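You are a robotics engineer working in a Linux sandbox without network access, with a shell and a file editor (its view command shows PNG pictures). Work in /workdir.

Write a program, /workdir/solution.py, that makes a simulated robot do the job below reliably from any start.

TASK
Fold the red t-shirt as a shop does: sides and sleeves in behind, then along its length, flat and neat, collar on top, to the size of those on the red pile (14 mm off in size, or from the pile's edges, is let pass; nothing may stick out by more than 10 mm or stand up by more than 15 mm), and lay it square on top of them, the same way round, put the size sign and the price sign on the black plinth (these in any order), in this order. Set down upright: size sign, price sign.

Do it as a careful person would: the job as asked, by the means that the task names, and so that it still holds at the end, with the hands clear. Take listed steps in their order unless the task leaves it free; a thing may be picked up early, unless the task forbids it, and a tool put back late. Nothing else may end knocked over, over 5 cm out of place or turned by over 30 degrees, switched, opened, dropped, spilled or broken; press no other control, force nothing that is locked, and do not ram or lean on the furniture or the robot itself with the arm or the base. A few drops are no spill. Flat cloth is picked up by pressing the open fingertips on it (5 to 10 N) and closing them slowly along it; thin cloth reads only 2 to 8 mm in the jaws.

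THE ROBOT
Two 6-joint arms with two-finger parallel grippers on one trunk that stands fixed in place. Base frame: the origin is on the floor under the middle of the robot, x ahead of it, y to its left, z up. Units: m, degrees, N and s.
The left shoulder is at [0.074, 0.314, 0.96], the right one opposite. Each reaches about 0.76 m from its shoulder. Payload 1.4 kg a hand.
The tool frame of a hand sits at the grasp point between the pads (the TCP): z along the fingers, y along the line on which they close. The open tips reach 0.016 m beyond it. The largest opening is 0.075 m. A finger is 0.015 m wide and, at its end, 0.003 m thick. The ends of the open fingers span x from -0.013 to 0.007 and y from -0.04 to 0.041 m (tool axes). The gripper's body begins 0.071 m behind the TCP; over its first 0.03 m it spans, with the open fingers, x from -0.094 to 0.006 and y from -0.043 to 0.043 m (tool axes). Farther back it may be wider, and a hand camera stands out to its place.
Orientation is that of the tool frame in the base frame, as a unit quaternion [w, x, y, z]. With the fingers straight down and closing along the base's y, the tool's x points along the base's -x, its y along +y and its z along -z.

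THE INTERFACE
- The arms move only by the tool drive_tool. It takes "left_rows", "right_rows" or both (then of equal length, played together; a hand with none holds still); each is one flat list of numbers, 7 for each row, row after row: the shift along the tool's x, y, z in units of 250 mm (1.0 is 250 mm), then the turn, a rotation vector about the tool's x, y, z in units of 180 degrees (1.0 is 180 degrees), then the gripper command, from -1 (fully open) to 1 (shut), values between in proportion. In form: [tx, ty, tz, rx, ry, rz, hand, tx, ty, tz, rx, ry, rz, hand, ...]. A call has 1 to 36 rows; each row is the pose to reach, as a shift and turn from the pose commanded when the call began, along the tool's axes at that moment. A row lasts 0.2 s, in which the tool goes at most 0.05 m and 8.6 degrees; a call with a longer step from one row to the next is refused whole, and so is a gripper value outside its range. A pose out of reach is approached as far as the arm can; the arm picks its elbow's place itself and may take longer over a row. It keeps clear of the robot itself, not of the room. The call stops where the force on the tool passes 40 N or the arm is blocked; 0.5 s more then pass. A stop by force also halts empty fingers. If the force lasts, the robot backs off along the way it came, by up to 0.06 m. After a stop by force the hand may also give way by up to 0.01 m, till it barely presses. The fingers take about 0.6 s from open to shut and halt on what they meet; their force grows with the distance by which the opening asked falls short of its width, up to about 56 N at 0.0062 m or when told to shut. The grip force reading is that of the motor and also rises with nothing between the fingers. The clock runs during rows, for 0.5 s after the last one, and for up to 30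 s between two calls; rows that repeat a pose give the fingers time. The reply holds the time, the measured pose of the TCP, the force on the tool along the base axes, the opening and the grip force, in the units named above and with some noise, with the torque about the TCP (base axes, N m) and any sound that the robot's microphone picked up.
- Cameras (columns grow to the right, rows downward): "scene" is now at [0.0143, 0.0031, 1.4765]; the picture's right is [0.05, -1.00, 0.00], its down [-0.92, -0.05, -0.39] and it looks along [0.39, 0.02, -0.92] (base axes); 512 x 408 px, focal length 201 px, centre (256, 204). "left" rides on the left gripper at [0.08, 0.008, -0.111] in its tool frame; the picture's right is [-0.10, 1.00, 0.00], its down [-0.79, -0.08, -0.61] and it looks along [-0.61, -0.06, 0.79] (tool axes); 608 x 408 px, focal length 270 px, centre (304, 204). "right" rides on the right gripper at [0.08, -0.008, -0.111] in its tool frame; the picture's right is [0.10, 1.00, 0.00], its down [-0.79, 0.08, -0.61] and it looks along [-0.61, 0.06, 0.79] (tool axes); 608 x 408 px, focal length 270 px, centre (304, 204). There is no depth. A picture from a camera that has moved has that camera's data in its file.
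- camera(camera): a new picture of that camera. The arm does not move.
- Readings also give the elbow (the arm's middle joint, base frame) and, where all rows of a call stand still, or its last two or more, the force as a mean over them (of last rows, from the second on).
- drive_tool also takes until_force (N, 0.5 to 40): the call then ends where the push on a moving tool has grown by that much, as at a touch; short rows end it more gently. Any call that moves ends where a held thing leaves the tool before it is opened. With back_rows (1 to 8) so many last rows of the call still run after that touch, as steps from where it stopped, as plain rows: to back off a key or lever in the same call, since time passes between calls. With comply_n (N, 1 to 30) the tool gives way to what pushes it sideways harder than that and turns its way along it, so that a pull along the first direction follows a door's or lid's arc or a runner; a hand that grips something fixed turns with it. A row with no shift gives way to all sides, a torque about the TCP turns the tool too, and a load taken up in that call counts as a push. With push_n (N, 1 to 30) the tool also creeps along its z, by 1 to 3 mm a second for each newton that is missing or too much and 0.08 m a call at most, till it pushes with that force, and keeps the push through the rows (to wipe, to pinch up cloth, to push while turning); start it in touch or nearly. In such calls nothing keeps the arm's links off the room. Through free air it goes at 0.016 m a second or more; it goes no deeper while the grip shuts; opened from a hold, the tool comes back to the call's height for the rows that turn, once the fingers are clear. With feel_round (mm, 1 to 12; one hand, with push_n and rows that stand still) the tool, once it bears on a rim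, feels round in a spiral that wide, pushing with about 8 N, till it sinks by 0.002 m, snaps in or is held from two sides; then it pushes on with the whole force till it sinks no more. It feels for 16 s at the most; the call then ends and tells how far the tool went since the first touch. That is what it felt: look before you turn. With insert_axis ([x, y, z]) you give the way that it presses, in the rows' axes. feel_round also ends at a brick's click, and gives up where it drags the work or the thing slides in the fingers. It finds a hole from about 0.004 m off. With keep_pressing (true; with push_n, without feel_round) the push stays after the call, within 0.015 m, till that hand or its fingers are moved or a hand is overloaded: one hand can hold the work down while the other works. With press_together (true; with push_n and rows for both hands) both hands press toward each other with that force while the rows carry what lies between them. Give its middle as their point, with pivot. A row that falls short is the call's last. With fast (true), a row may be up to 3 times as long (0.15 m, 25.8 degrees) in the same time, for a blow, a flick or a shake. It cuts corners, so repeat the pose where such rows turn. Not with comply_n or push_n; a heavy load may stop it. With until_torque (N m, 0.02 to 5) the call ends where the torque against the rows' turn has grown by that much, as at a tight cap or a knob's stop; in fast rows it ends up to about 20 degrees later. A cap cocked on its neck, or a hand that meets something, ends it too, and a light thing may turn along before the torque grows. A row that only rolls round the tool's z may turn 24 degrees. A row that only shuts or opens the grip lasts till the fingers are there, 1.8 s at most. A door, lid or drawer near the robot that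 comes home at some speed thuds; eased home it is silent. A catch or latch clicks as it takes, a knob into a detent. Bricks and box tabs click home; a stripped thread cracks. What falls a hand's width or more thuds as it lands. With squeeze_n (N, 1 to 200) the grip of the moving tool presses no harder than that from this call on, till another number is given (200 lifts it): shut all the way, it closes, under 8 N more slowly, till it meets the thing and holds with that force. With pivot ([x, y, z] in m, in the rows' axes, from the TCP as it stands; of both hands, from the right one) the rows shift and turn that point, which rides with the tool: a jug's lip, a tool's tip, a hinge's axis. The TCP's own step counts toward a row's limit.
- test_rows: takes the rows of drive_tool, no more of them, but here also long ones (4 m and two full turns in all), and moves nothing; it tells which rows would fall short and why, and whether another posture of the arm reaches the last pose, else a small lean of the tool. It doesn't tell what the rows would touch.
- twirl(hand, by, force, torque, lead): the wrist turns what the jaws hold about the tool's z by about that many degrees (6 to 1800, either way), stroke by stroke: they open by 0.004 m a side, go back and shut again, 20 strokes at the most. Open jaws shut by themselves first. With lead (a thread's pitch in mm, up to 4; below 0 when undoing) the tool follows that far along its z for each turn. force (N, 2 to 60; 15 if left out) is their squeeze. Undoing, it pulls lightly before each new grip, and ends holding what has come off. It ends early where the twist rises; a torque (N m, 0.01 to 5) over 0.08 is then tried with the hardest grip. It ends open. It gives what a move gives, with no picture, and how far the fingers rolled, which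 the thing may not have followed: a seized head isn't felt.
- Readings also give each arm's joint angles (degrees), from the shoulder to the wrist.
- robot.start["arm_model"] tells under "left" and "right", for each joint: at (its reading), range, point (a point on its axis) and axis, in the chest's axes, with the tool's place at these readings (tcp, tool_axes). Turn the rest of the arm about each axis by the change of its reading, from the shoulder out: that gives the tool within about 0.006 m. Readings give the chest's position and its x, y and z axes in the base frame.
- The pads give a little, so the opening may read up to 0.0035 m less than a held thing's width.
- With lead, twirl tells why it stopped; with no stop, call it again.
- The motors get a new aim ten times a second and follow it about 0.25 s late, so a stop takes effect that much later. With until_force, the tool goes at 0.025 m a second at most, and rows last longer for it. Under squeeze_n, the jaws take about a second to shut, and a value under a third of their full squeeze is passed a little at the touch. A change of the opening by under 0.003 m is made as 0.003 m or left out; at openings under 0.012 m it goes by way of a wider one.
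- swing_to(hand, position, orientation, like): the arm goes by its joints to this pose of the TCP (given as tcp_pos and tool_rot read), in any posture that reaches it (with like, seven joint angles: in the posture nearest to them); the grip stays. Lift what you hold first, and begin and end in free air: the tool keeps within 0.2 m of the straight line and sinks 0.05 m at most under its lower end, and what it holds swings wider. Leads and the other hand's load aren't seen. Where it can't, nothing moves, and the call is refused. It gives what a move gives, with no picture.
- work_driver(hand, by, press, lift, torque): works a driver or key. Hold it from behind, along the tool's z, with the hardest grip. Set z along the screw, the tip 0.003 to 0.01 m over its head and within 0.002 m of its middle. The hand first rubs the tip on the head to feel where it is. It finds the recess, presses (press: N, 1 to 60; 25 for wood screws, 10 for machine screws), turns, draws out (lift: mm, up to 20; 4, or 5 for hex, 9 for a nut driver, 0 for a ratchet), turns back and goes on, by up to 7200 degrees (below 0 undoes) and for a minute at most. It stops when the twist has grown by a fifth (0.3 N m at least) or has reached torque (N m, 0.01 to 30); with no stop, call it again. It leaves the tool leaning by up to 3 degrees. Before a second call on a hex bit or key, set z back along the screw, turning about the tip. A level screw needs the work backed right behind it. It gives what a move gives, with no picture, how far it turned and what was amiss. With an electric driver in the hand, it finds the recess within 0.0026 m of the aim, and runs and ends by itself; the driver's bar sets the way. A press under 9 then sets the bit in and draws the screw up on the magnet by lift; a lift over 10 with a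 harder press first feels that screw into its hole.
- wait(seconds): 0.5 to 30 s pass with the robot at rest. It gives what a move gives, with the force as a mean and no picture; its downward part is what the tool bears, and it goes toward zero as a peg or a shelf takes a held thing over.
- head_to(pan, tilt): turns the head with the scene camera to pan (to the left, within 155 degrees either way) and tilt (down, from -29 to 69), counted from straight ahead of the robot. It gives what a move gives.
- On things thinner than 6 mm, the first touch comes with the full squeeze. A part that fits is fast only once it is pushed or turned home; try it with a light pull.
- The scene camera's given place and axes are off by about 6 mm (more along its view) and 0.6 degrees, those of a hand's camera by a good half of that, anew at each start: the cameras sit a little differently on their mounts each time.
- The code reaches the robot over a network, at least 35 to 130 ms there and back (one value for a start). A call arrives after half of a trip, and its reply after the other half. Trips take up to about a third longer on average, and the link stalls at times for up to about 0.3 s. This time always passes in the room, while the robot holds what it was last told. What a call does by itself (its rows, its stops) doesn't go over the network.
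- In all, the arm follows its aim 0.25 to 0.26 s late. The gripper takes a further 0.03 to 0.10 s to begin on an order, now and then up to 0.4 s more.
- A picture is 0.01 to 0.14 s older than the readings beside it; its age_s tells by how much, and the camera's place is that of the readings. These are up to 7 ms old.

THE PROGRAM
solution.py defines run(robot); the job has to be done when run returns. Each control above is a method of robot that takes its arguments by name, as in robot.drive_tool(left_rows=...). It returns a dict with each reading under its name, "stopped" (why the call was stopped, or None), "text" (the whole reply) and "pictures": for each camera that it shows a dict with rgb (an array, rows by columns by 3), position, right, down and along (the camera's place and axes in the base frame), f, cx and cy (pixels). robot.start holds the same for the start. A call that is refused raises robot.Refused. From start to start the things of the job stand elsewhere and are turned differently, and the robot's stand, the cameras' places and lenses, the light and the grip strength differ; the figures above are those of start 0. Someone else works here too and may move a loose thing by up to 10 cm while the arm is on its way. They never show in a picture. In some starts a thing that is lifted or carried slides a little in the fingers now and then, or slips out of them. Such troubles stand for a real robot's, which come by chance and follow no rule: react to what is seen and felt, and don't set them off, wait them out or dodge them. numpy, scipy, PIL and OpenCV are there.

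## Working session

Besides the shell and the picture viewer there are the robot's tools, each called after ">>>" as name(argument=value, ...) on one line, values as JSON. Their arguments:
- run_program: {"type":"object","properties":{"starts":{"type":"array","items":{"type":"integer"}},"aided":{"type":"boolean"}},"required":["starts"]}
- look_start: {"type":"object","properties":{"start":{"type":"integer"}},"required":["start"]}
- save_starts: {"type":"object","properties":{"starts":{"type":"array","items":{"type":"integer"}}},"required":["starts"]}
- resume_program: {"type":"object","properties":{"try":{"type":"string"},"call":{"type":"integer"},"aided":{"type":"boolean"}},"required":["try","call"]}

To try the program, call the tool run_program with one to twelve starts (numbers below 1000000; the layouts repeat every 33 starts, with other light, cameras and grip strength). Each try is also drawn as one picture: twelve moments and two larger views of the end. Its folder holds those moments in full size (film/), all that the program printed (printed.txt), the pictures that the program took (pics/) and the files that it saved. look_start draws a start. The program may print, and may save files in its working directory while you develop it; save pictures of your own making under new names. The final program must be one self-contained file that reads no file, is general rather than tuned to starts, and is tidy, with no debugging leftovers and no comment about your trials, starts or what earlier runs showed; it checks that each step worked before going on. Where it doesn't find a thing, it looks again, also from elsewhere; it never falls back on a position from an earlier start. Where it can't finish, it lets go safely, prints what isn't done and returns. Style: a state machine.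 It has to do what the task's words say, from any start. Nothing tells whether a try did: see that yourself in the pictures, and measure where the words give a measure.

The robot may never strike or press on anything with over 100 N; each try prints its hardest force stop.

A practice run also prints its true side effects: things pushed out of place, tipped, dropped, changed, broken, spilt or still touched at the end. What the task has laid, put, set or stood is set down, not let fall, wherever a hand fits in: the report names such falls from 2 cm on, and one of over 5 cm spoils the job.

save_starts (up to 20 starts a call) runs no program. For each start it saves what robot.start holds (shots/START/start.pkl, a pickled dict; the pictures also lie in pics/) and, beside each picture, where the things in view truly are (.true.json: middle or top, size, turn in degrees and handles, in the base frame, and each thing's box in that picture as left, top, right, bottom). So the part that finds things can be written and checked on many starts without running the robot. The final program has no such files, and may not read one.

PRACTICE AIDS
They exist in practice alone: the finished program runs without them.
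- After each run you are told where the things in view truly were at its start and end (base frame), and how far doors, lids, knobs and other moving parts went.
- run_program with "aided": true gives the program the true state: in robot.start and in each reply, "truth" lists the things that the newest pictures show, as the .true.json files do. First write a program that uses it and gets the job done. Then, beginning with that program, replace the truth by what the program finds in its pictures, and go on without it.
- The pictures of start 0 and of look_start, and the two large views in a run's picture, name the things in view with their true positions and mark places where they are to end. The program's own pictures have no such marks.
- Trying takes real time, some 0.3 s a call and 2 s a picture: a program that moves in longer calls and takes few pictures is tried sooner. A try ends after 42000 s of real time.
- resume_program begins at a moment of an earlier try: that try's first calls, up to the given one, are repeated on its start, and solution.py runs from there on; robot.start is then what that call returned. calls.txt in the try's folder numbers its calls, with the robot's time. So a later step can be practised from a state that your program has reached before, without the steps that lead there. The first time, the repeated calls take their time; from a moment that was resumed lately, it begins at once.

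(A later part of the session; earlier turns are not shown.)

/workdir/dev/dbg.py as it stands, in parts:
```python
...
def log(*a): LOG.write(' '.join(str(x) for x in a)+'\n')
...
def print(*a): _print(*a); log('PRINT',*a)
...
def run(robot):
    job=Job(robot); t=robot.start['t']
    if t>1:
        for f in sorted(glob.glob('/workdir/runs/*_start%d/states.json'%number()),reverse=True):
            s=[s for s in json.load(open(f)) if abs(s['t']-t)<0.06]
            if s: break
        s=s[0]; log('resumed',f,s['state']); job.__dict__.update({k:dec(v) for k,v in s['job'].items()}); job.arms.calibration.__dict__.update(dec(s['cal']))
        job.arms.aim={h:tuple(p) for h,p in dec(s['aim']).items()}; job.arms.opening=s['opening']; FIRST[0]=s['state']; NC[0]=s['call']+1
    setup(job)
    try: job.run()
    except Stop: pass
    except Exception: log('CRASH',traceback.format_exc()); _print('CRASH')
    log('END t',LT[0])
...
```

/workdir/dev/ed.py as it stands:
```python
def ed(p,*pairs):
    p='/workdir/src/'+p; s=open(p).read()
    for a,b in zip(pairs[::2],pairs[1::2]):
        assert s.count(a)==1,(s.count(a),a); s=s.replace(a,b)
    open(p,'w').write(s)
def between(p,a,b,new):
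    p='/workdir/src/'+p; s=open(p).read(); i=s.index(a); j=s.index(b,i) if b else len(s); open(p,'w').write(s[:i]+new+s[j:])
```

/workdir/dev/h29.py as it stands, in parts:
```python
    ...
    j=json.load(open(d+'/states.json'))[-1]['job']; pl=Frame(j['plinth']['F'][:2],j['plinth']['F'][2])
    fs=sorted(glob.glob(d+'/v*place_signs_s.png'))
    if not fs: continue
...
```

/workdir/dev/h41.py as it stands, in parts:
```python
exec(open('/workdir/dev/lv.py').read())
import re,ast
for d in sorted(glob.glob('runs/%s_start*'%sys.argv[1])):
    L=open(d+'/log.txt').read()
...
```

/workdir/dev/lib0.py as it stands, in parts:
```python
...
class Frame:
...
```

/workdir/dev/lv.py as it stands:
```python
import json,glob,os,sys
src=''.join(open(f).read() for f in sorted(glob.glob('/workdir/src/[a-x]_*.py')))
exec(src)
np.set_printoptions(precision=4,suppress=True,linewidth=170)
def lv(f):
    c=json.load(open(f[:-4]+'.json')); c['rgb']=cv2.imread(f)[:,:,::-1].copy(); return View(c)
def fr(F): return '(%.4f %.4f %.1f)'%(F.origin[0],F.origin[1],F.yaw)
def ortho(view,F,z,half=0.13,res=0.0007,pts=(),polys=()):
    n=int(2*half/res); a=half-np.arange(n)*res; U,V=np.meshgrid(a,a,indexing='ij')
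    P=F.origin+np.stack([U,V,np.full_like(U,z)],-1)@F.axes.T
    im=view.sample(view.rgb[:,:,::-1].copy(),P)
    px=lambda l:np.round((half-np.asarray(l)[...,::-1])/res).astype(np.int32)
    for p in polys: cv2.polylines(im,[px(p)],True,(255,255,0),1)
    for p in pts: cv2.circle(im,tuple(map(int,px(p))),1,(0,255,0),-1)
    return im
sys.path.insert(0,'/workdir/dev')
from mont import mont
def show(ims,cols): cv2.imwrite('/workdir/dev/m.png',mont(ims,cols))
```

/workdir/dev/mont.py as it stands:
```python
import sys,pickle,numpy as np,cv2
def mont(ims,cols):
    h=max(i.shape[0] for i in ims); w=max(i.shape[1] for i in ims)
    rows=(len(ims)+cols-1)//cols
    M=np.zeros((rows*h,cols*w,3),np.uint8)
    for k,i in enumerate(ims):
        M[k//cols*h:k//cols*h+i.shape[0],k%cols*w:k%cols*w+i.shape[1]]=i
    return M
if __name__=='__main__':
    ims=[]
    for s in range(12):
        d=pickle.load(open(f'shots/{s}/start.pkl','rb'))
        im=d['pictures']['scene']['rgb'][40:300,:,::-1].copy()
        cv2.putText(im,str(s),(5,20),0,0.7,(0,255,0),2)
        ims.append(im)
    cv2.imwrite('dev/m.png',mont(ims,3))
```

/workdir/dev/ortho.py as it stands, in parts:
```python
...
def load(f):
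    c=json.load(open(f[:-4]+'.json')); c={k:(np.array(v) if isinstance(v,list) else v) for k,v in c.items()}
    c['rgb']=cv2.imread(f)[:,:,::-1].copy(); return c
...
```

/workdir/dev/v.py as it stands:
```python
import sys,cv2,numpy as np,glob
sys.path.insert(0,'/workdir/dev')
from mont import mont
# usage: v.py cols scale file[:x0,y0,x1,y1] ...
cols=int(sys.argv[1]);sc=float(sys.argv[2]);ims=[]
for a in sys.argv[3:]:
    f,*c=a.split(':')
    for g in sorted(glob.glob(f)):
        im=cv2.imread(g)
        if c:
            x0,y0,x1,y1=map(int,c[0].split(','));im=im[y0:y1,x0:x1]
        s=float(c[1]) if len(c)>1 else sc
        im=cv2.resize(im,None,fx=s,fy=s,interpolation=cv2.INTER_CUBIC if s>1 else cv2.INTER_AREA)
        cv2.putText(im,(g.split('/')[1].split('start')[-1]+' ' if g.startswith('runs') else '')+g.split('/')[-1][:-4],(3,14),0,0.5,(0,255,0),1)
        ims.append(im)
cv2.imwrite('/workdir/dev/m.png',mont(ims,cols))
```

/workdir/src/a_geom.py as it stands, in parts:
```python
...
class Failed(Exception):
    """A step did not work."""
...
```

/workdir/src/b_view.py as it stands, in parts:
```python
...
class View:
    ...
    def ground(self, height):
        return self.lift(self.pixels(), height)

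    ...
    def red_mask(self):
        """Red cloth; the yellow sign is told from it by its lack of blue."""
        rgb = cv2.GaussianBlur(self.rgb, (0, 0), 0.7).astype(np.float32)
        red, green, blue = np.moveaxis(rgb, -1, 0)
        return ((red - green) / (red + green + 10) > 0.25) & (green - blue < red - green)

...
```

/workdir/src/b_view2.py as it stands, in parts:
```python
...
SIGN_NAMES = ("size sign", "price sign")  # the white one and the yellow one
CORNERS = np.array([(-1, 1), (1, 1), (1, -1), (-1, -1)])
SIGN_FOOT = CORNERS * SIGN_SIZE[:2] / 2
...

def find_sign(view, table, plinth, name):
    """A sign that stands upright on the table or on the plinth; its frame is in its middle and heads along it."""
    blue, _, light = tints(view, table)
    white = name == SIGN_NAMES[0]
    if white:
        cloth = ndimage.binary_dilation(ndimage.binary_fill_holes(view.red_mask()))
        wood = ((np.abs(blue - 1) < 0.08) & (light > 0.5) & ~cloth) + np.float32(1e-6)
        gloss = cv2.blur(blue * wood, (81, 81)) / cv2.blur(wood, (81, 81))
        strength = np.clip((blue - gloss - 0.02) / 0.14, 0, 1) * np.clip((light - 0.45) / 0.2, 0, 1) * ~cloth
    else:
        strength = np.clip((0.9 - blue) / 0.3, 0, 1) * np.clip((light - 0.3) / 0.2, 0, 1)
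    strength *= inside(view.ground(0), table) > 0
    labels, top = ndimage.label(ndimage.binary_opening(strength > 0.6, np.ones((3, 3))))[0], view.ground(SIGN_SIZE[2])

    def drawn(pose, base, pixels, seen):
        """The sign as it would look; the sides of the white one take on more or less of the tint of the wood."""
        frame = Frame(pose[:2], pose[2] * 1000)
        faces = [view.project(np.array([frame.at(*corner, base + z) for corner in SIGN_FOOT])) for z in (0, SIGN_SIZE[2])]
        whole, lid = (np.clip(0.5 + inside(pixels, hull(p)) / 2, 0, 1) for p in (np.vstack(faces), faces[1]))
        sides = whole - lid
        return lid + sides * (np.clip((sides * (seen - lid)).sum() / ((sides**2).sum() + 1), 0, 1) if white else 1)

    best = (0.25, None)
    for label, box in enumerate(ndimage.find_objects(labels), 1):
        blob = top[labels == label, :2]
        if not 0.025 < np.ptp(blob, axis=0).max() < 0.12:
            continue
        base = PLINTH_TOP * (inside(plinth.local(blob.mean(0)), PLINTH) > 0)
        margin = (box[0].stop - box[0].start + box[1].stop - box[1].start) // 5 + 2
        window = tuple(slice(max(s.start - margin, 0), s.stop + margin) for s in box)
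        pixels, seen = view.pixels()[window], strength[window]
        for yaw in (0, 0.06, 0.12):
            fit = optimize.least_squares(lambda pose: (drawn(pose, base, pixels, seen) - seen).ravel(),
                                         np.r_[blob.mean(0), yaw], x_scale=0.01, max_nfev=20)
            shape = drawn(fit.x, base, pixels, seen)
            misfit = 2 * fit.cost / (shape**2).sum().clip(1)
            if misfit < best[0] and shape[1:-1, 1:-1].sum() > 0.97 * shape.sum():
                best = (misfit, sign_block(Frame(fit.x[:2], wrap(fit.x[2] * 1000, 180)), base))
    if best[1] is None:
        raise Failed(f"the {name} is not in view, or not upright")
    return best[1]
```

```bash
cd /workdir; cat runs/*/log.txt | grep PRINT | sed -E 's/\[.*//' | sort | uniq -c | sort -rn | head -40; cat runs/*/log.txt | grep -c " MOVE"; cat runs/*/log.txt | grep -oE "\['[^]]*'\]" | sed -E 's/[0-9.]+/N/g' | cut -c1-150 | sort | uniq -c | sort -rn | head -20; python3 dev/v.py 3 1 runs/054_start2120/v55_place_signs_r.png runs/054_start2120/v46_place_signs_l.png runs/054_start2120/v57_place_signs_s.png:300,180,420,280:4
```

```text
     17 PRINT place_signs: the black plinth is not in view
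     17 PRINT line_up: no folded red t-shirt in view
     16 PRINT The job is done.
     15 PRINT Not done: laying it on the pile, putting the signs on the plinth
     11 PRINT place_signs: the size sign is not in view, or not upright
     10 PRINT line_up: the hand was stopped while sliding the t-shirt
      9 PRINT stack: no folded red t-shirt in view
      9 PRINT The hands could not be taken away: the left arm was stopped on its way
      8 PRINT Not done: putting the signs on the plinth
      7 PRINT return_pile: no folded red t-shirt in view
      6 PRINT turn_round: the right hand can't reach 
      6 PRINT turn_round: the hands were stopped while sliding the t-shirt
      6 PRINT stack: the fingers did not catch all the layers
      5 PRINT Not done: folding the t-shirt, laying it on the pile, putting the signs on the plinth
      4 PRINT fold_length: the left hand can't reach 
      3 PRINT return_pile: the hand was stopped while sliding the pile
      2 PRINT stack: the cloth did not come along
      2 PRINT place_signs: the right hand has no way to move the sign
      2 PRINT place_signs: the fingers did not catch the sign
      2 PRINT clear_room: the fingers did not catch the sign
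      2 PRINT Not done: laying it on the pile, putting the signs on the plinth, sliding the pile back
      1 PRINT stack: the left hand can't reach 
      1 PRINT stack: the fingers did not catch the cloth
      1 PRINT place_signs: the left hand has no way to move the sign
      1 PRINT clear_room: the size sign is not in view, or not upright
      1 PRINT centre_shirt: the hands were stopped while sliding the t-shirt
      1 PRINT The hands could not be taken away: the right arm was stopped on its way
153
    178 ['stops so far: N, the hardest at N N']
    130 ['stops so far: N']
     24 ['centre']
     17 ['right hand out of reach, approached as far as the arm can: row N (row N: the arm would meet the other arm; short by N m and N degrees)']
     16 ['left hand out of reach, approached as far as the arm can: row N (row N: the arm would meet the other arm; short by N m and N degrees)', 'right hand 
     12 ['yaw']
     12 ['name']
     10 ['right hand out of reach, approached as far as the arm can: row N (row N: the arm would meet the other arm; short by N m and N degrees)', 'stops so f
      9 ['left hand out of reach, approached as far as the arm can: row N (row N: the arm would meet the other arm; short by N m and N degrees)']
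      8 ['stops so far: N, the hardest at N N', 'stopped in row N (right hand): the force on the tool passed its limit at N N (the readings are from after the
      8 ['stops so far: N', 'stopped in row N (left hand): the arm was blocked (arm near the other arm); the commanded pose is now the measured one']
      4 ['left hand out of reach, approached as far as the arm can: row N (row N: the arm would meet the other arm; short by N m and N degrees)', 'stops so fa
      3 ['stops so far: N, the hardest at N N', 'stops so far: N, the hardest at N N']
      2 ['left hand out of reach, approached as far as the arm can: row N (row N: joint N at its end (N is at the shoulder); short by N m and N degrees)']
      1 ['stopped in row N (right hand): the held thing left the tool; the commanded pose is now the measured one']
```

View /workdir/dev/m.png

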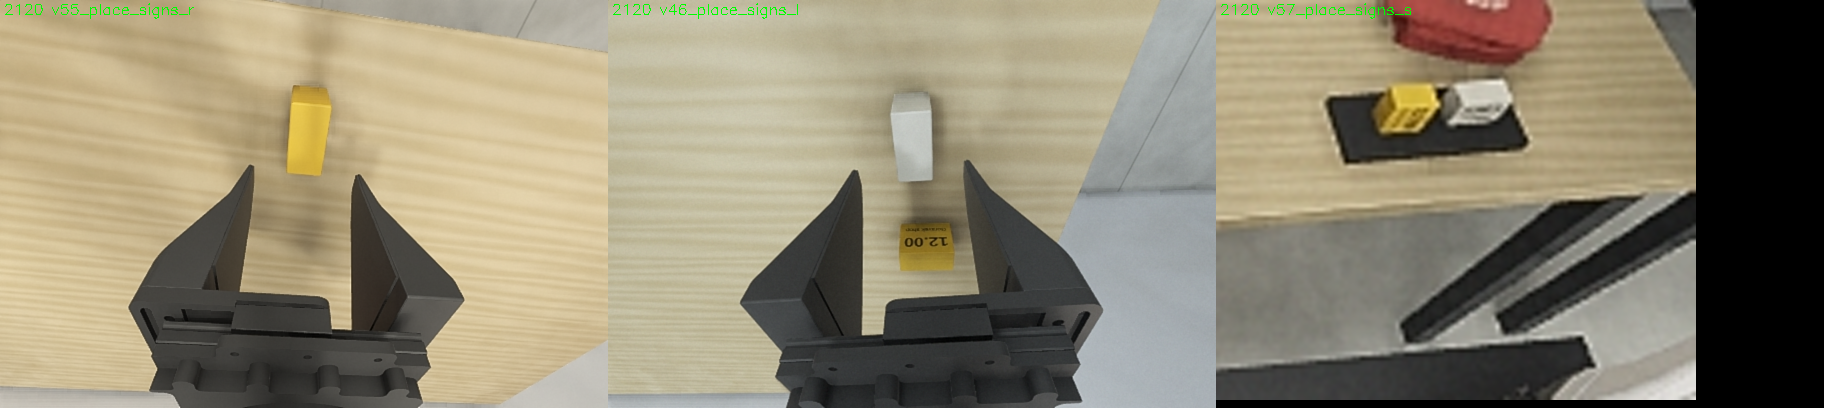

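```bash
cd /workdir; grep -l "held thing left" runs/*/log.txt; grep "TRUE survey" runs/054_start2117/log.txt | cut -c1-100; python3 dev/v.py 3 1.4 runs/054_start21{17,39,44,35,31,25}/v*finalside_r.png | true; for s in 17 39 44 35 31 25; do echo -n "runs/054_start21$s/v*finalside_r.png:100,150,520,330 "; done > /tmp/a; python3 dev/v.py 3 1.5 $(cat /tmp/a)
```

```text
runs/008_start29/log.txt
  TRUE survey shirt [0.512, 0.01, 0.742] top 0.749 own [[0.347, -0.146, 0.742], [0.315, 0.122, 0.745
```

View /workdir/dev/m.png

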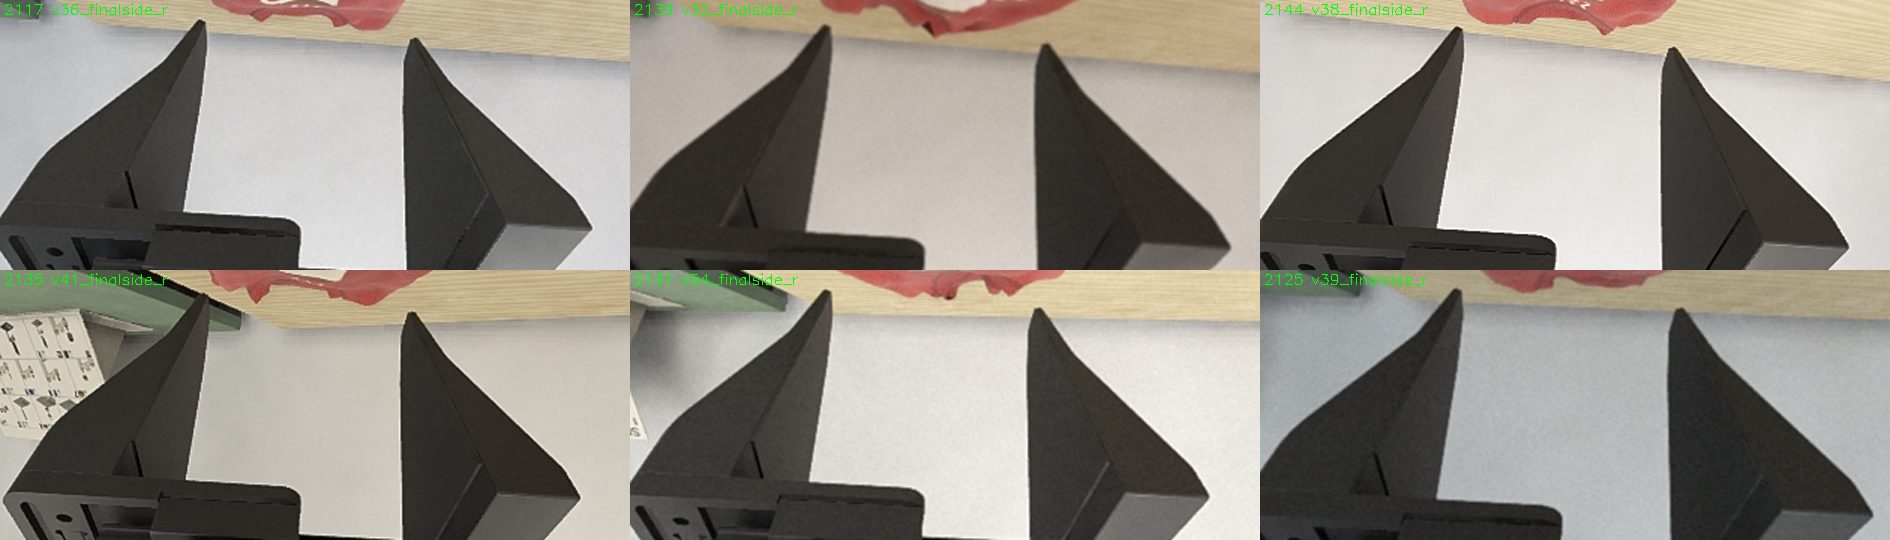

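View /workdir/runs/054_start2139/film.png

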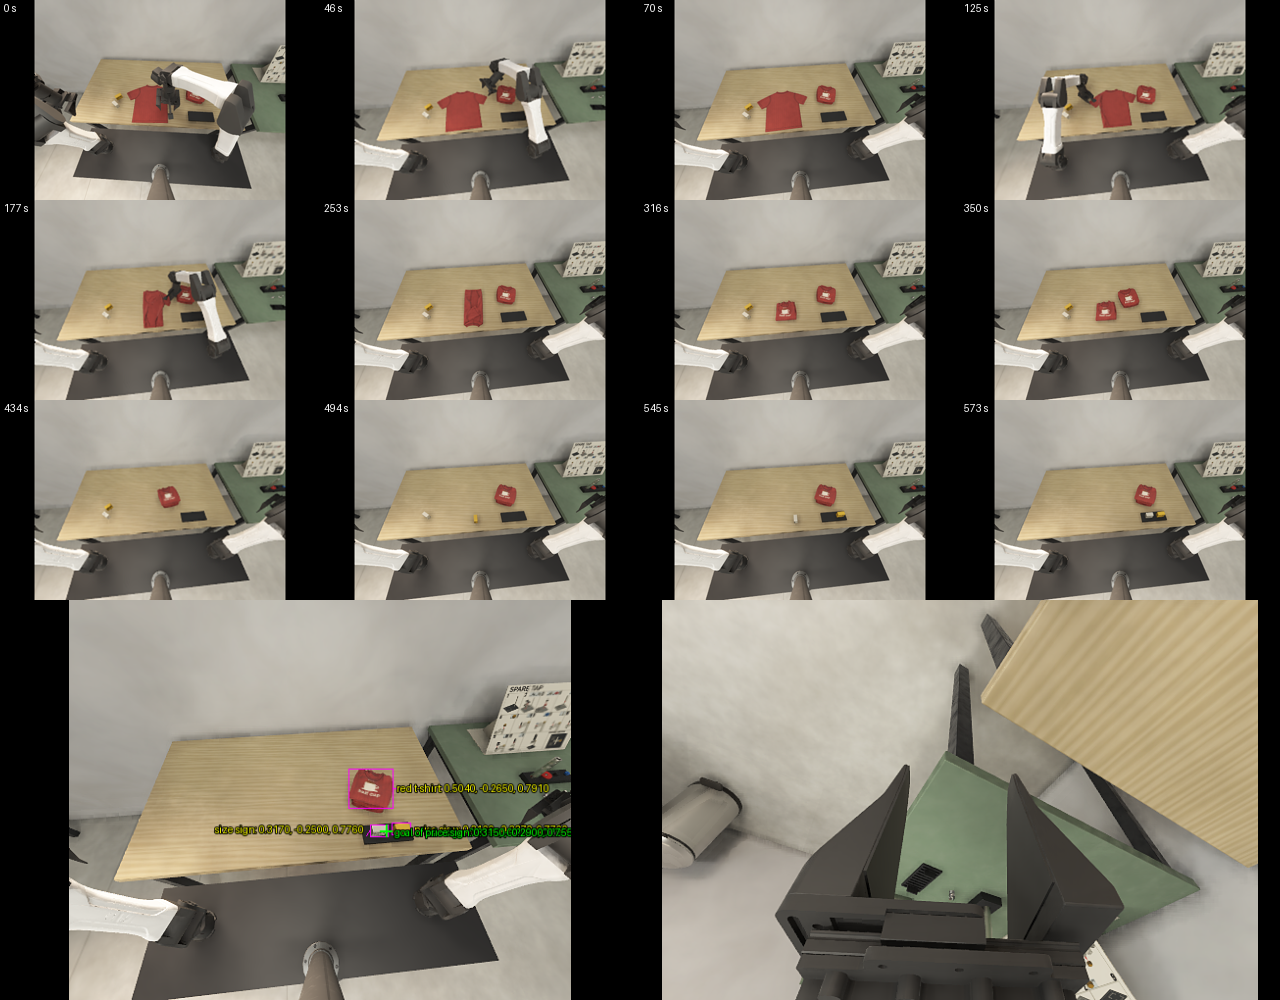

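```bash
cd /workdir; cat > dev/h42.py <<'E'
exec(open('/workdir/dev/lv.py').read())
import re
ims=[]
for d in sorted(glob.glob('runs/%s_start*'%sys.argv[1])):
    if len(sys.argv)>4 and d[-4:] not in sys.argv[4:]: continue
    tops=re.findall(r'TRUE end shirt .* top (\S+)',open(d+'/log.txt').read())
    for f in sorted(glob.glob(d+'/v*_%s_[lr].png'%sys.argv[2])):
        v=lv(f); m=ndimage.binary_opening(v.red_mask(),np.ones((7,7))); r,c=np.nonzero(m); c0=int(np.clip(np.median(c),150,458)); r0=int(np.clip(np.median(r),90,318))
        im=cv2.resize(v.rgb[r0-90:r0+90,c0-150:c0+150][::-1,::-1,::-1].copy(),None,fx=1.7,fy=1.7,interpolation=cv2.INTER_CUBIC)
        cv2.putText(im,d[-4:]+' '+f.split('/')[-1][:-4]+' '+(tops[-1] if tops else ''),(3,14),0,0.5,(255,0,0),1); ims.append(im)
show(ims,int(sys.argv[3]))
E
python3 dev/h42.py 054 finalside 3 2117 2139 2144 2135 2131 2125
```

```text
(no output)
```

View /workdir/dev/m.png

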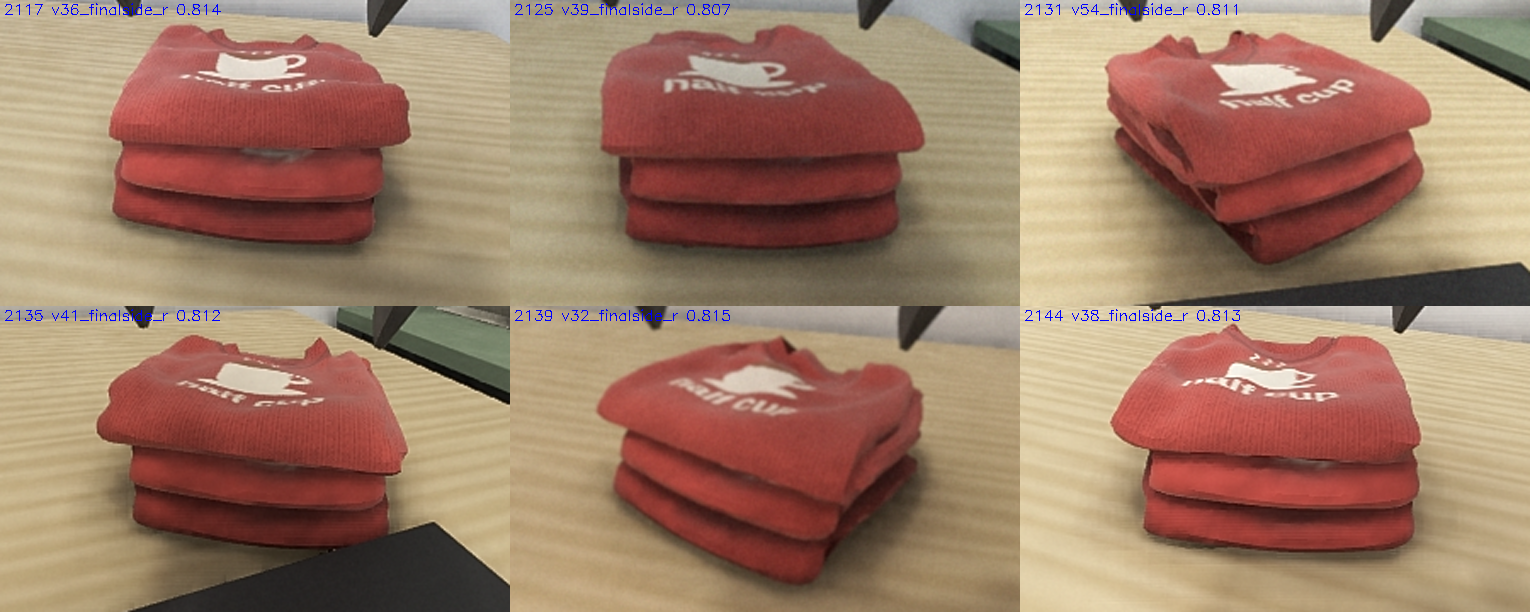

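```bash
cd /workdir; for s in 2112 2114 2117 2120 2125 2128 2131 2132 2135 2138 2139 2144; do echo -n "$s "; grep "PROF turn_round" runs/054_start$s/log.txt | head -1 | sed 's/.*| W//' | tr '\n' '|'; grep "PROF fold_length" runs/054_start$s/log.txt | sed 's/.*| W//' | tr '\n' ' '; grep -A2 "STATE fold_length" runs/054_start$s/log.txt | grep found; done; grep -B7 -A3 NOTOK runs/054_start2135/log.txt | cut -c1-250| sed 's/ wall=[0-9]*//'; grep -E "STATE|PUSH" runs/054_start2131/log.txt | cut -c1-140 | awk '/fetch_pile/{f=1} f' | grep -E "PUSH"
```

```text
2112   138  144  145  151  149  152  152|  125  147  151  152  150  151  150   found (0.6912 0.0025 176.4)
2114   139  144  148  152  150  152  153|  124  148  153  153  151  152  151   found (0.6136 -0.0161 175.3)
2117   135  145  148  150  148  152  152|  112  144  147  150  151  151  150   found (0.6433 -0.0235 174.2)
2120   128  144  150  149  151  154  156|  122  150  150  155  153  155  154   found (0.6765 -0.0121 174.8)
2125   134  143  141  148  148  150  151|  136  147  150  150  147  149  151   found (0.6882 -0.0097 176.1)
2128   126  137  142  147  148  150  150|  128  140  148  150  150  151  150   found (0.6817 -0.0175 174.4)
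2131   136  143  146  150  148  147  145|  141  149  152  152  150  147  145   found (0.6755 -0.0124 175.1)
2132   132  142  147  150  150  152  154|  141  149  153  153  151  151  154   found (0.6857 -0.0080 176.0)
2135   141  148  148  149  146  145  143|  143  151  152  151  147  144  140   found (0.6150 -0.0098 177.0)
2138   143  149  150  150  149  150  148|  149  152  153  152  150  150  148   found (0.6125 -0.0152 176.2)
2139   141  148  148  151  148  148  145|  131  153  153  152  148  147  145   found (0.6150 -0.0020 176.0)
2144   139  147  147  148  143  142  142|  143  152  151  149  144  143  141   found (0.6141 0.0393 175.7)
  TRUE fetch_pile shirt [0.405, -0.479, 0.791] top 0.812 own [[0.47, -0.509, 0.789], [0.452, -0.559, 0.792]] neck [0.478, -0.528, 0.787]
  TRUE fetch_pile T [0.408, -0.486, 0.77] -121.0 0
  TRUE fetch_pile B [0.406, -0.491, 0.75] -120.0 0
  PUSH right open 75 z [ 0.2   0.35 -0.91] (0.4246 -0.4888 -26.1) -> (0.4552 -0.4493 -29.2) goal (0.4473 -0.4796 -28.5) offset -20
  #254 t=574.4 r n=11 tip=[ 361.4 -574.1   66.3] d=[ 1. -0.  1.] z=[ 0.2   0.35 -0.91] F=[-0.1, 0.1, 1.2] w=74.7 gf=0.0   
  #255 t=575.8 r n=4 tip=[ 362.  -574.1    9.6] d=[ 1. -0.  2.] z=[ 0.2   0.35 -0.91] F=[-0.6, -0.9, 0.8] w=74.7 gf=0.1   
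  #256 t=576.6 r n=1 tip=[ 360.1 -573.7    5.3] d=[ 1. -0.  2.] z=[ 0.2   0.35 -0.91] F=[0.5, -0.8, 1.3] w=74.7 gf=0.0   
  #257 t=578.8 r n=10 tip=[ 378.6 -552.7    5.4] d=[-21. -43.   4.] z=[ 0.19  0.26 -0.95] F=[-0.1, -5.3, 3.7] w=74.7 gf=0.1  ['stops so far: 1, the hardest at 40 N', 'stopped in row 7 (right hand): the force on the tool passed its limit at 
Traceback (most recent call last):
  File "solution.py", line 1525, in return_pile
    self.slide_pile(goal, LOADED_STANCES)
```

```bash
cd /workdir; for s in 2132 2125 2112 2135; do echo $s; grep -E "PUSH|STATE stack" runs/054_start$s/log.txt | cut -c1-140 ; done; awk '/STATE stack/{f=1} /PRINT/{f=0} f' runs/054_start2132/log.txt | grep "#" | sed -n 11,30p | cut -c1-175 | sed 's/ wall=[0-9]*//'
```

```text
2132
  PUSH right open 13 z [ 0.79 -0.03 -0.62] (0.6691 -0.4633 -1.1) -> (0.6495 -0.3482 0.6) goal (0.6002 -0.1200 4.0) offset 16
  PUSH right open 13 z [ 0.74 -0.02 -0.67] (0.6724 -0.3571 -0.5) -> (0.6458 -0.2400 26.0) goal (0.6002 -0.1200 4.0) offset 20
  PUSH right open 13 z [ 0.65  0.36 -0.67] (0.6509 -0.2452 29.5) -> (0.6002 -0.1200 4.0) goal (0.6002 -0.1200 4.0) offset -10
STATE stack call 201 t 409.6 shirt (0.4099 0.0718 -0.9) pile (0.6235 -0.1258 -1.0)
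STATE stack call 224 t 484.4 shirt (0.4097 0.0720 -0.3) pile (0.6235 -0.1258 -1.0)
STATE stack call 240 t 509.8 shirt (0.4097 0.0720 -0.3) pile (0.6235 -0.1258 -1.0)
STATE stack call 256 t 535.0 shirt (0.4097 0.0720 -0.3) pile (0.6235 -0.1258 -1.0)
  PUSH right open 16 z [ 0.64  0.02 -0.77] (0.6377 -0.1271 0.7) -> (0.6495 -0.2391 -0.1) goal (0.6689 -0.4634 -1.5) offset -8
  PUSH right open 14 z [ 0.65 -0.33 -0.68] (0.6511 -0.2440 -2.6) -> (0.6595 -0.3538 -2.1) goal (0.6689 -0.4634 -1.5) offset -10
  PUSH right open 19 z [ 0.44 -0.45 -0.77] (0.6488 -0.3613 -10.3) -> (0.6689 -0.4634 -1.5) goal (0.6689 -0.4634 -1.5) offset -33
2125
  PUSH right open 16 z [ 0.63  0.14 -0.76] (0.6358 -0.3912 2.7) -> (0.6095 -0.2555 3.3) goal (0.5815 -0.1200 4.0) offset 12
  PUSH right open 21 z [ 0.45  0.16 -0.88] (0.6277 -0.2563 6.1) -> (0.5815 -0.1200 4.0) goal (0.5815 -0.1200 4.0) offset 18
STATE stack call 195 t 405.1 shirt (0.4250 0.0679 -0.3) pile (0.5898 -0.1215 3.3)
  PUSH right open 17 z [ 0.61 -0.19 -0.77] (0.5956 -0.1207 10.4) -> (0.6201 -0.2554 6.7) goal (0.6358 -0.3914 2.9) offset -0
  PUSH right open 21 z [ 0.46 -0.37 -0.81] (0.6100 -0.2560 3.4) -> (0.6358 -0.3914 2.9) goal (0.6358 -0.3914 2.9) offset -11
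2112
  PUSH right open 47 z [ 0.16  0.09 -0.98] (0.5689 -0.2770 -15.6) -> (0.5600 -0.1971 -5.8) goal (0.5376 -0.1200 4.0) offset 37
  PUSH right open 48 z [ 0.2   0.13 -0.97] (0.5664 -0.1989 0.8) -> (0.5376 -0.1200 4.0) goal (0.5376 -0.1200 4.0) offset 30
STATE stack call 181 t 375.8 shirt (0.4169 0.0683 1.1) pile (0.5475 -0.1219 11.1)
  PUSH right open 16 z [ 0.67 -0.16 -0.73] (0.5508 -0.1218 12.5) -> (0.5713 -0.2760 -15.6) goal (0.5713 -0.2760 -15.6) offset 3
2135
  PUSH right open 72 z [ 0.18  0.05 -0.98] (0.4473 -0.4795 -28.4) -> (0.4791 -0.4061 1.5) goal (0.4473 -0.1200 4.0) offset 20
  PUSH right open 75 z [-0.    0.12 -0.99] (0.4688 -0.4089 1.4) -> (0.4597 -0.2643 2.7) goal (0.4473 -0.1200 4.0) offset 3
  PUSH right open 75 z [-0.02  0.12 -0.99] (0.4675 -0.2675 8.3) -> (0.4473 -0.1200 4.0) goal (0.4473 -0.1200 4.0) offset -0
STATE stack call 189 t 394.1 shirt (0.4071 0.0736 -0.7) pile (0.4513 -0.1221 8.2)
  PUSH right open 48 z [ 0.27 -0.36 -0.89] (0.4536 -0.1221 10.9) -> (0.4790 -0.2407 -2.3) goal (0.4473 -0.4796 -28.5) offset -1
  PUSH right open 75 z [ 0.07 -0.41 -0.91] (0.4765 -0.2415 -0.7) -> (0.4764 -0.3623 -14.6) goal (0.4473 -0.4796 -28.5) offset -0
  PUSH right open 75 z [-0.1  -0.39 -0.91] (0.4698 -0.3605 -16.0) -> (0.4473 -0.4796 -28.5) goal (0.4473 -0.4796 -28.5) offset -7
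  PUSH right open 75 z [ 0.18  0.36 -0.91] (0.4291 -0.4681 -25.4) -> (0.4487 -0.4453 -16.1) goal (0.4473 -0.4796 -28.5) offset -0
  PUSH right open 75 z [-0.08 -0.4  -0.91] (0.4366 -0.4464 -12.1) -> (0.4367 -0.4964 -27.5) goal (0.4473 -0.4796 -28.5) offset -0
  PUSH right open 75 z [ 0.2   0.35 -0.91] (0.4246 -0.4888 -26.1) -> (0.4552 -0.4493 -29.2) goal (0.4473 -0.4796 -28.5) offset -20
  #211 t=448.1 l n=8 tip=[457.2 117.2   5.9] d=[ 5. -7.  7.] z=[-0.11 -0.62 -0.78] F=[3.8, 1.8, 7.6] w=6.3 gf=16.8   
  #211 t=448.1 r n=8 tip=[458.   25.3   5.5] d=[6. 6. 9.] z=[-0.12  0.53 -0.84] F=[5.2, -0.1, 10.2] w=6.6 gf=20.4   
  #212 t=449.9 l n=6 tip=[444.  123.   89.4] d=[ 1. -4. -1.] z=[-0.11 -0.6  -0.8 ] F=[6.9, -0.6, -1.3] w=6.3 gf=14.7   
  #212 t=449.9 r n=6 tip=[444.1  18.3  87.9] d=[ 1.  1. -2.] z=[-0.12  0.51 -0.85] F=[6.1, 3.4, -2.0] w=6.3 gf=20.0   
  #215 t=452.4 l n=9 tip=[344.7 126.5 180.5] d=[-2. -1.  0.] z=[-0.01 -0.6  -0.8 ] F=[5.3, -0.4, 0.8] w=6.3 gf=15.3   
  #215 t=452.4 r n=9 tip=[347.1  18.2 179. ] d=[-1.  1. -1.] z=[-0.    0.5  -0.86] F=[5.6, 4.2, 1.1] w=6.3 gf=20.1   
  #216 t=456.0 l n=14 tip=[517.7 -67.9 223.1] d=[-2.  1.  3.] z=[ 0.12 -0.71 -0.7 ] F=[-10.7, 6.3, -3.8] w=6.3 gf=14.9   
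  #216 t=456.0 r n=14 tip=[ 517.5 -177.8  219.8] d=[-2.  1. -0.] z=[ 0.04  0.51 -0.86] F=[-9.3, -0.3, -3.9] w=6.3 gf=19.8   
  #217 t=460.0 l n=17 tip=[678.2 -74.   60.1] d=[-1. -2.  2.] z=[ 0.38 -0.83 -0.4 ] F=[-14.5, 6.0, 3.4] w=5.9 gf=14.5   
  #217 t=460.0 r n=17 tip=[ 677.7 -179.5   57.6] d=[-1.  2. -0.] z=[ 0.34  0.56 -0.75] F=[11.6, 0.8, -0.9] w=6.3 gf=19.3   
  #218 t=466.6 l n=2 tip=[677.3 -75.   60.8] d=[-2. -3.  3.] z=[ 0.38 -0.84 -0.4 ] F=[1.3, -0.8, -0.5] w=30.0 gf=0.1   
  #218 t=466.6 r n=2 tip=[ 679.  -179.5   56.9] d=[-0.  2. -1.] z=[ 0.34  0.57 -0.75] F=[-2.3, 0.6, -0.5] w=30.4 gf=0.1   
  #225 t=491.5 l n=32 tip=[425.2 100.3 180.9] d=[-0.  1.  1.] z=[ 0.09  0.15 -0.99] F=[-1.9, 2.0, -0.8] w=74.9 gf=0.1   
  #227 t=498.6 l n=32 tip=[189.2 576.1 231.2] d=[-1.  1. -2.] z=[ 0.02  0.05 -1.  ] F=[1.1, 1.6, 0.7] w=74.9 gf=0.0   
  #241 t=516.9 l n=32 tip=[424.2  99.  182.8] d=[-1. -0.  2.] z=[ 0.09  0.14 -0.99] F=[-1.0, 0.7, 1.3] w=74.9 gf=0.0   
  #243 t=524.0 l n=32 tip=[188.4 575.4 231.8] d=[-2.  0. -1.] z=[ 0.01  0.05 -1.  ] F=[0.0, 2.1, -2.3] w=74.9 gf=0.0   
  #257 t=542.2 l n=32 tip=[421.9 100.1 182.4] d=[-4.  1.  2.] z=[ 0.09  0.14 -0.99] F=[6.3, -4.9, 1.5] w=74.9 gf=0.1   
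  #259 t=549.4 l n=32 tip=[189.1 577.  230.7] d=[-1.  2. -2.] z=[ 0.02  0.05 -1.  ] F=[-0.8, -1.9, -2.5] w=74.9 gf=0.0   
```

```bash
cd /workdir; cat > dev/h43.py <<'E'
exec(open('/workdir/dev/lv.py').read())
import re
src2=open('src/b_view2.py').read(); exec(src2[src2.index('def find_sign'):].replace('return best[1]','return best').replace('(0.25, None)','(0.6,None)'))
def dec(x): return Frame(x['F'][:2],x['F'][2]) if 'F' in x else np.array(x['A'])
for d in sorted(glob.glob('runs/054_start*')):
    J=json.load(open(d+'/states.json'))[-1]['job']; fs=sorted(glob.glob(d+'/v*place_signs_s.png'))
    if not fs: continue
    v=lv(fs[-1]); row=[]
    for n in SIGN_NAMES:
        for S in ((52,26,42),(42,26,52),(52,42,26)):
            SIGN_SIZE=np.array(S)/1000; SIGN_FOOT=CORNERS*SIGN_SIZE[:2]/2
            try: row.append(find_sign(v,dec(J['table']),dec(J['plinth']),n)[0])
            except Failed: row.append(9)
    print(d[-4:],np.round(row,3))
E
python3 dev/h43.py
```

```text
2112 [0.061 0.102 0.14  0.026 0.087 0.117]
2114 [0.045 0.094 0.183 0.031 0.035 0.141]
2117 [0.042 0.128 0.135 0.059 0.059 0.069]
2120 [0.087 0.086 0.134 0.062 0.024 0.091]
2125 [0.033 0.063 0.123 0.036 0.082 0.087]
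2131 [0.034 0.078 0.132 0.028 0.037 0.096]
2135 [0.038 0.056 0.164 0.062 0.035 0.114]
2138 [0.08  0.072 0.173 0.031 0.033 0.143]
2139 [0.065 0.101 0.099 0.057 0.048 0.066]
2144 [0.047 0.058 0.125 0.027 0.106 0.104]
```

```bash
cd /workdir; python3 - <<'E'
exec(open('/workdir/dev/ed.py').read())
ed('b_view2.py','''def find_sign(view, table, plinth, name):
    """A sign that stands upright on the table or on the plinth; its frame is in its middle and heads along it."""
''','''def fit_sign(view, table, plinth, name, size):
    """The misfit and the place of the box of this size, on the table or on the plinth, that looks most like the sign."""
''',
'view.ground(SIGN_SIZE[2])','view.ground(size[2])',
'''for corner in SIGN_FOOT])) for z in (0, SIGN_SIZE[2])]''','''for corner in CORNERS * size[:2] / 2]))
                 for z in (0, size[2])]''',
'''    if best[1] is None:
        raise Failed(f"the {name} is not in view, or not upright")
    return best[1]
''','''    return best


def find_sign(view, table, plinth, name):
    """A sign; its frame is in its middle and heads along it."""
    sign = fit_sign(view, table, plinth, name, SIGN_SIZE)[1]
    if sign is None:
        raise Failed(f"the {name} is not in view, or not upright")
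    return sign


def stands_upright(view, table, plinth, name):
    """Whether a close view shows the sign on its foot rather than on its end or its face."""
    upright, *tipped = (fit_sign(view, table, plinth, name, SIGN_SIZE[order])[0]
                        for order in ([0, 1, 2], [2, 1, 0], [0, 2, 1]))
    return upright < 1.3 * min(tipped)
''')
E
cat > dev/h43.py <<'E'
exec(open('/workdir/dev/lv.py').read())
import re,time
def dec(x): return Frame(x['F'][:2],x['F'][2]) if 'F' in x else np.array(x['A'])
for d in sorted(glob.glob('runs/054_start*')):
    J=json.load(open(d+'/states.json'))[-1]['job']; L=open(d+'/log.txt').read(); row=[]; t=time.time()
    for f,n in re.findall(r'pic (v\d+_place_signs_[lr])\n  sign (\w+ sign)',L):
        v=lv(d+'/'+f+'.png'); row.append(' '.join('%3.0f'%(1000*fit_sign(v,dec(J['table']),dec(J['plinth']),n,SIGN_SIZE[o])[0]) for o in ([0,1,2],[2,1,0],[0,2,1])))
    print(d[-4:],' | '.join(row),round(time.time()-t))
E
python3 dev/h43.py
```

```text
2112  12  53 250 |   9  49 248 |  11  36 250 |  10  32 250 |   8  35 250 21
2114  28  27 250 |  12  42 250 |   6 115 250 |   7  48 250 15
2117  21  39 250 |  11  34 250 |  21 102 250 |  12  52 194 21
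2120  17  52 250 |  10  51 250 |  59  32 250 |  12  41 250 12
2125  11  37 250 |   9  50 250 |  46  38 250 |   8  41 250 14
2128  0
2131  10  34 250 |   9  38 250 |  33 112 250 |   9  43 250 |  41  71 250 17
2132  0
2135  23  39 250 |   8  34 250 |  20  56 250 |   7  47 244 12
2138  24  63 250 |  11  35 250 |  12  45 250 |  10  34 250 11
2139  18  33 250 |  11  32 250 |  16  72 250 |  13  36 250 18
2144   9 129 250 |  12  67 250 |  10  42 250 |  12  40 250 18
```

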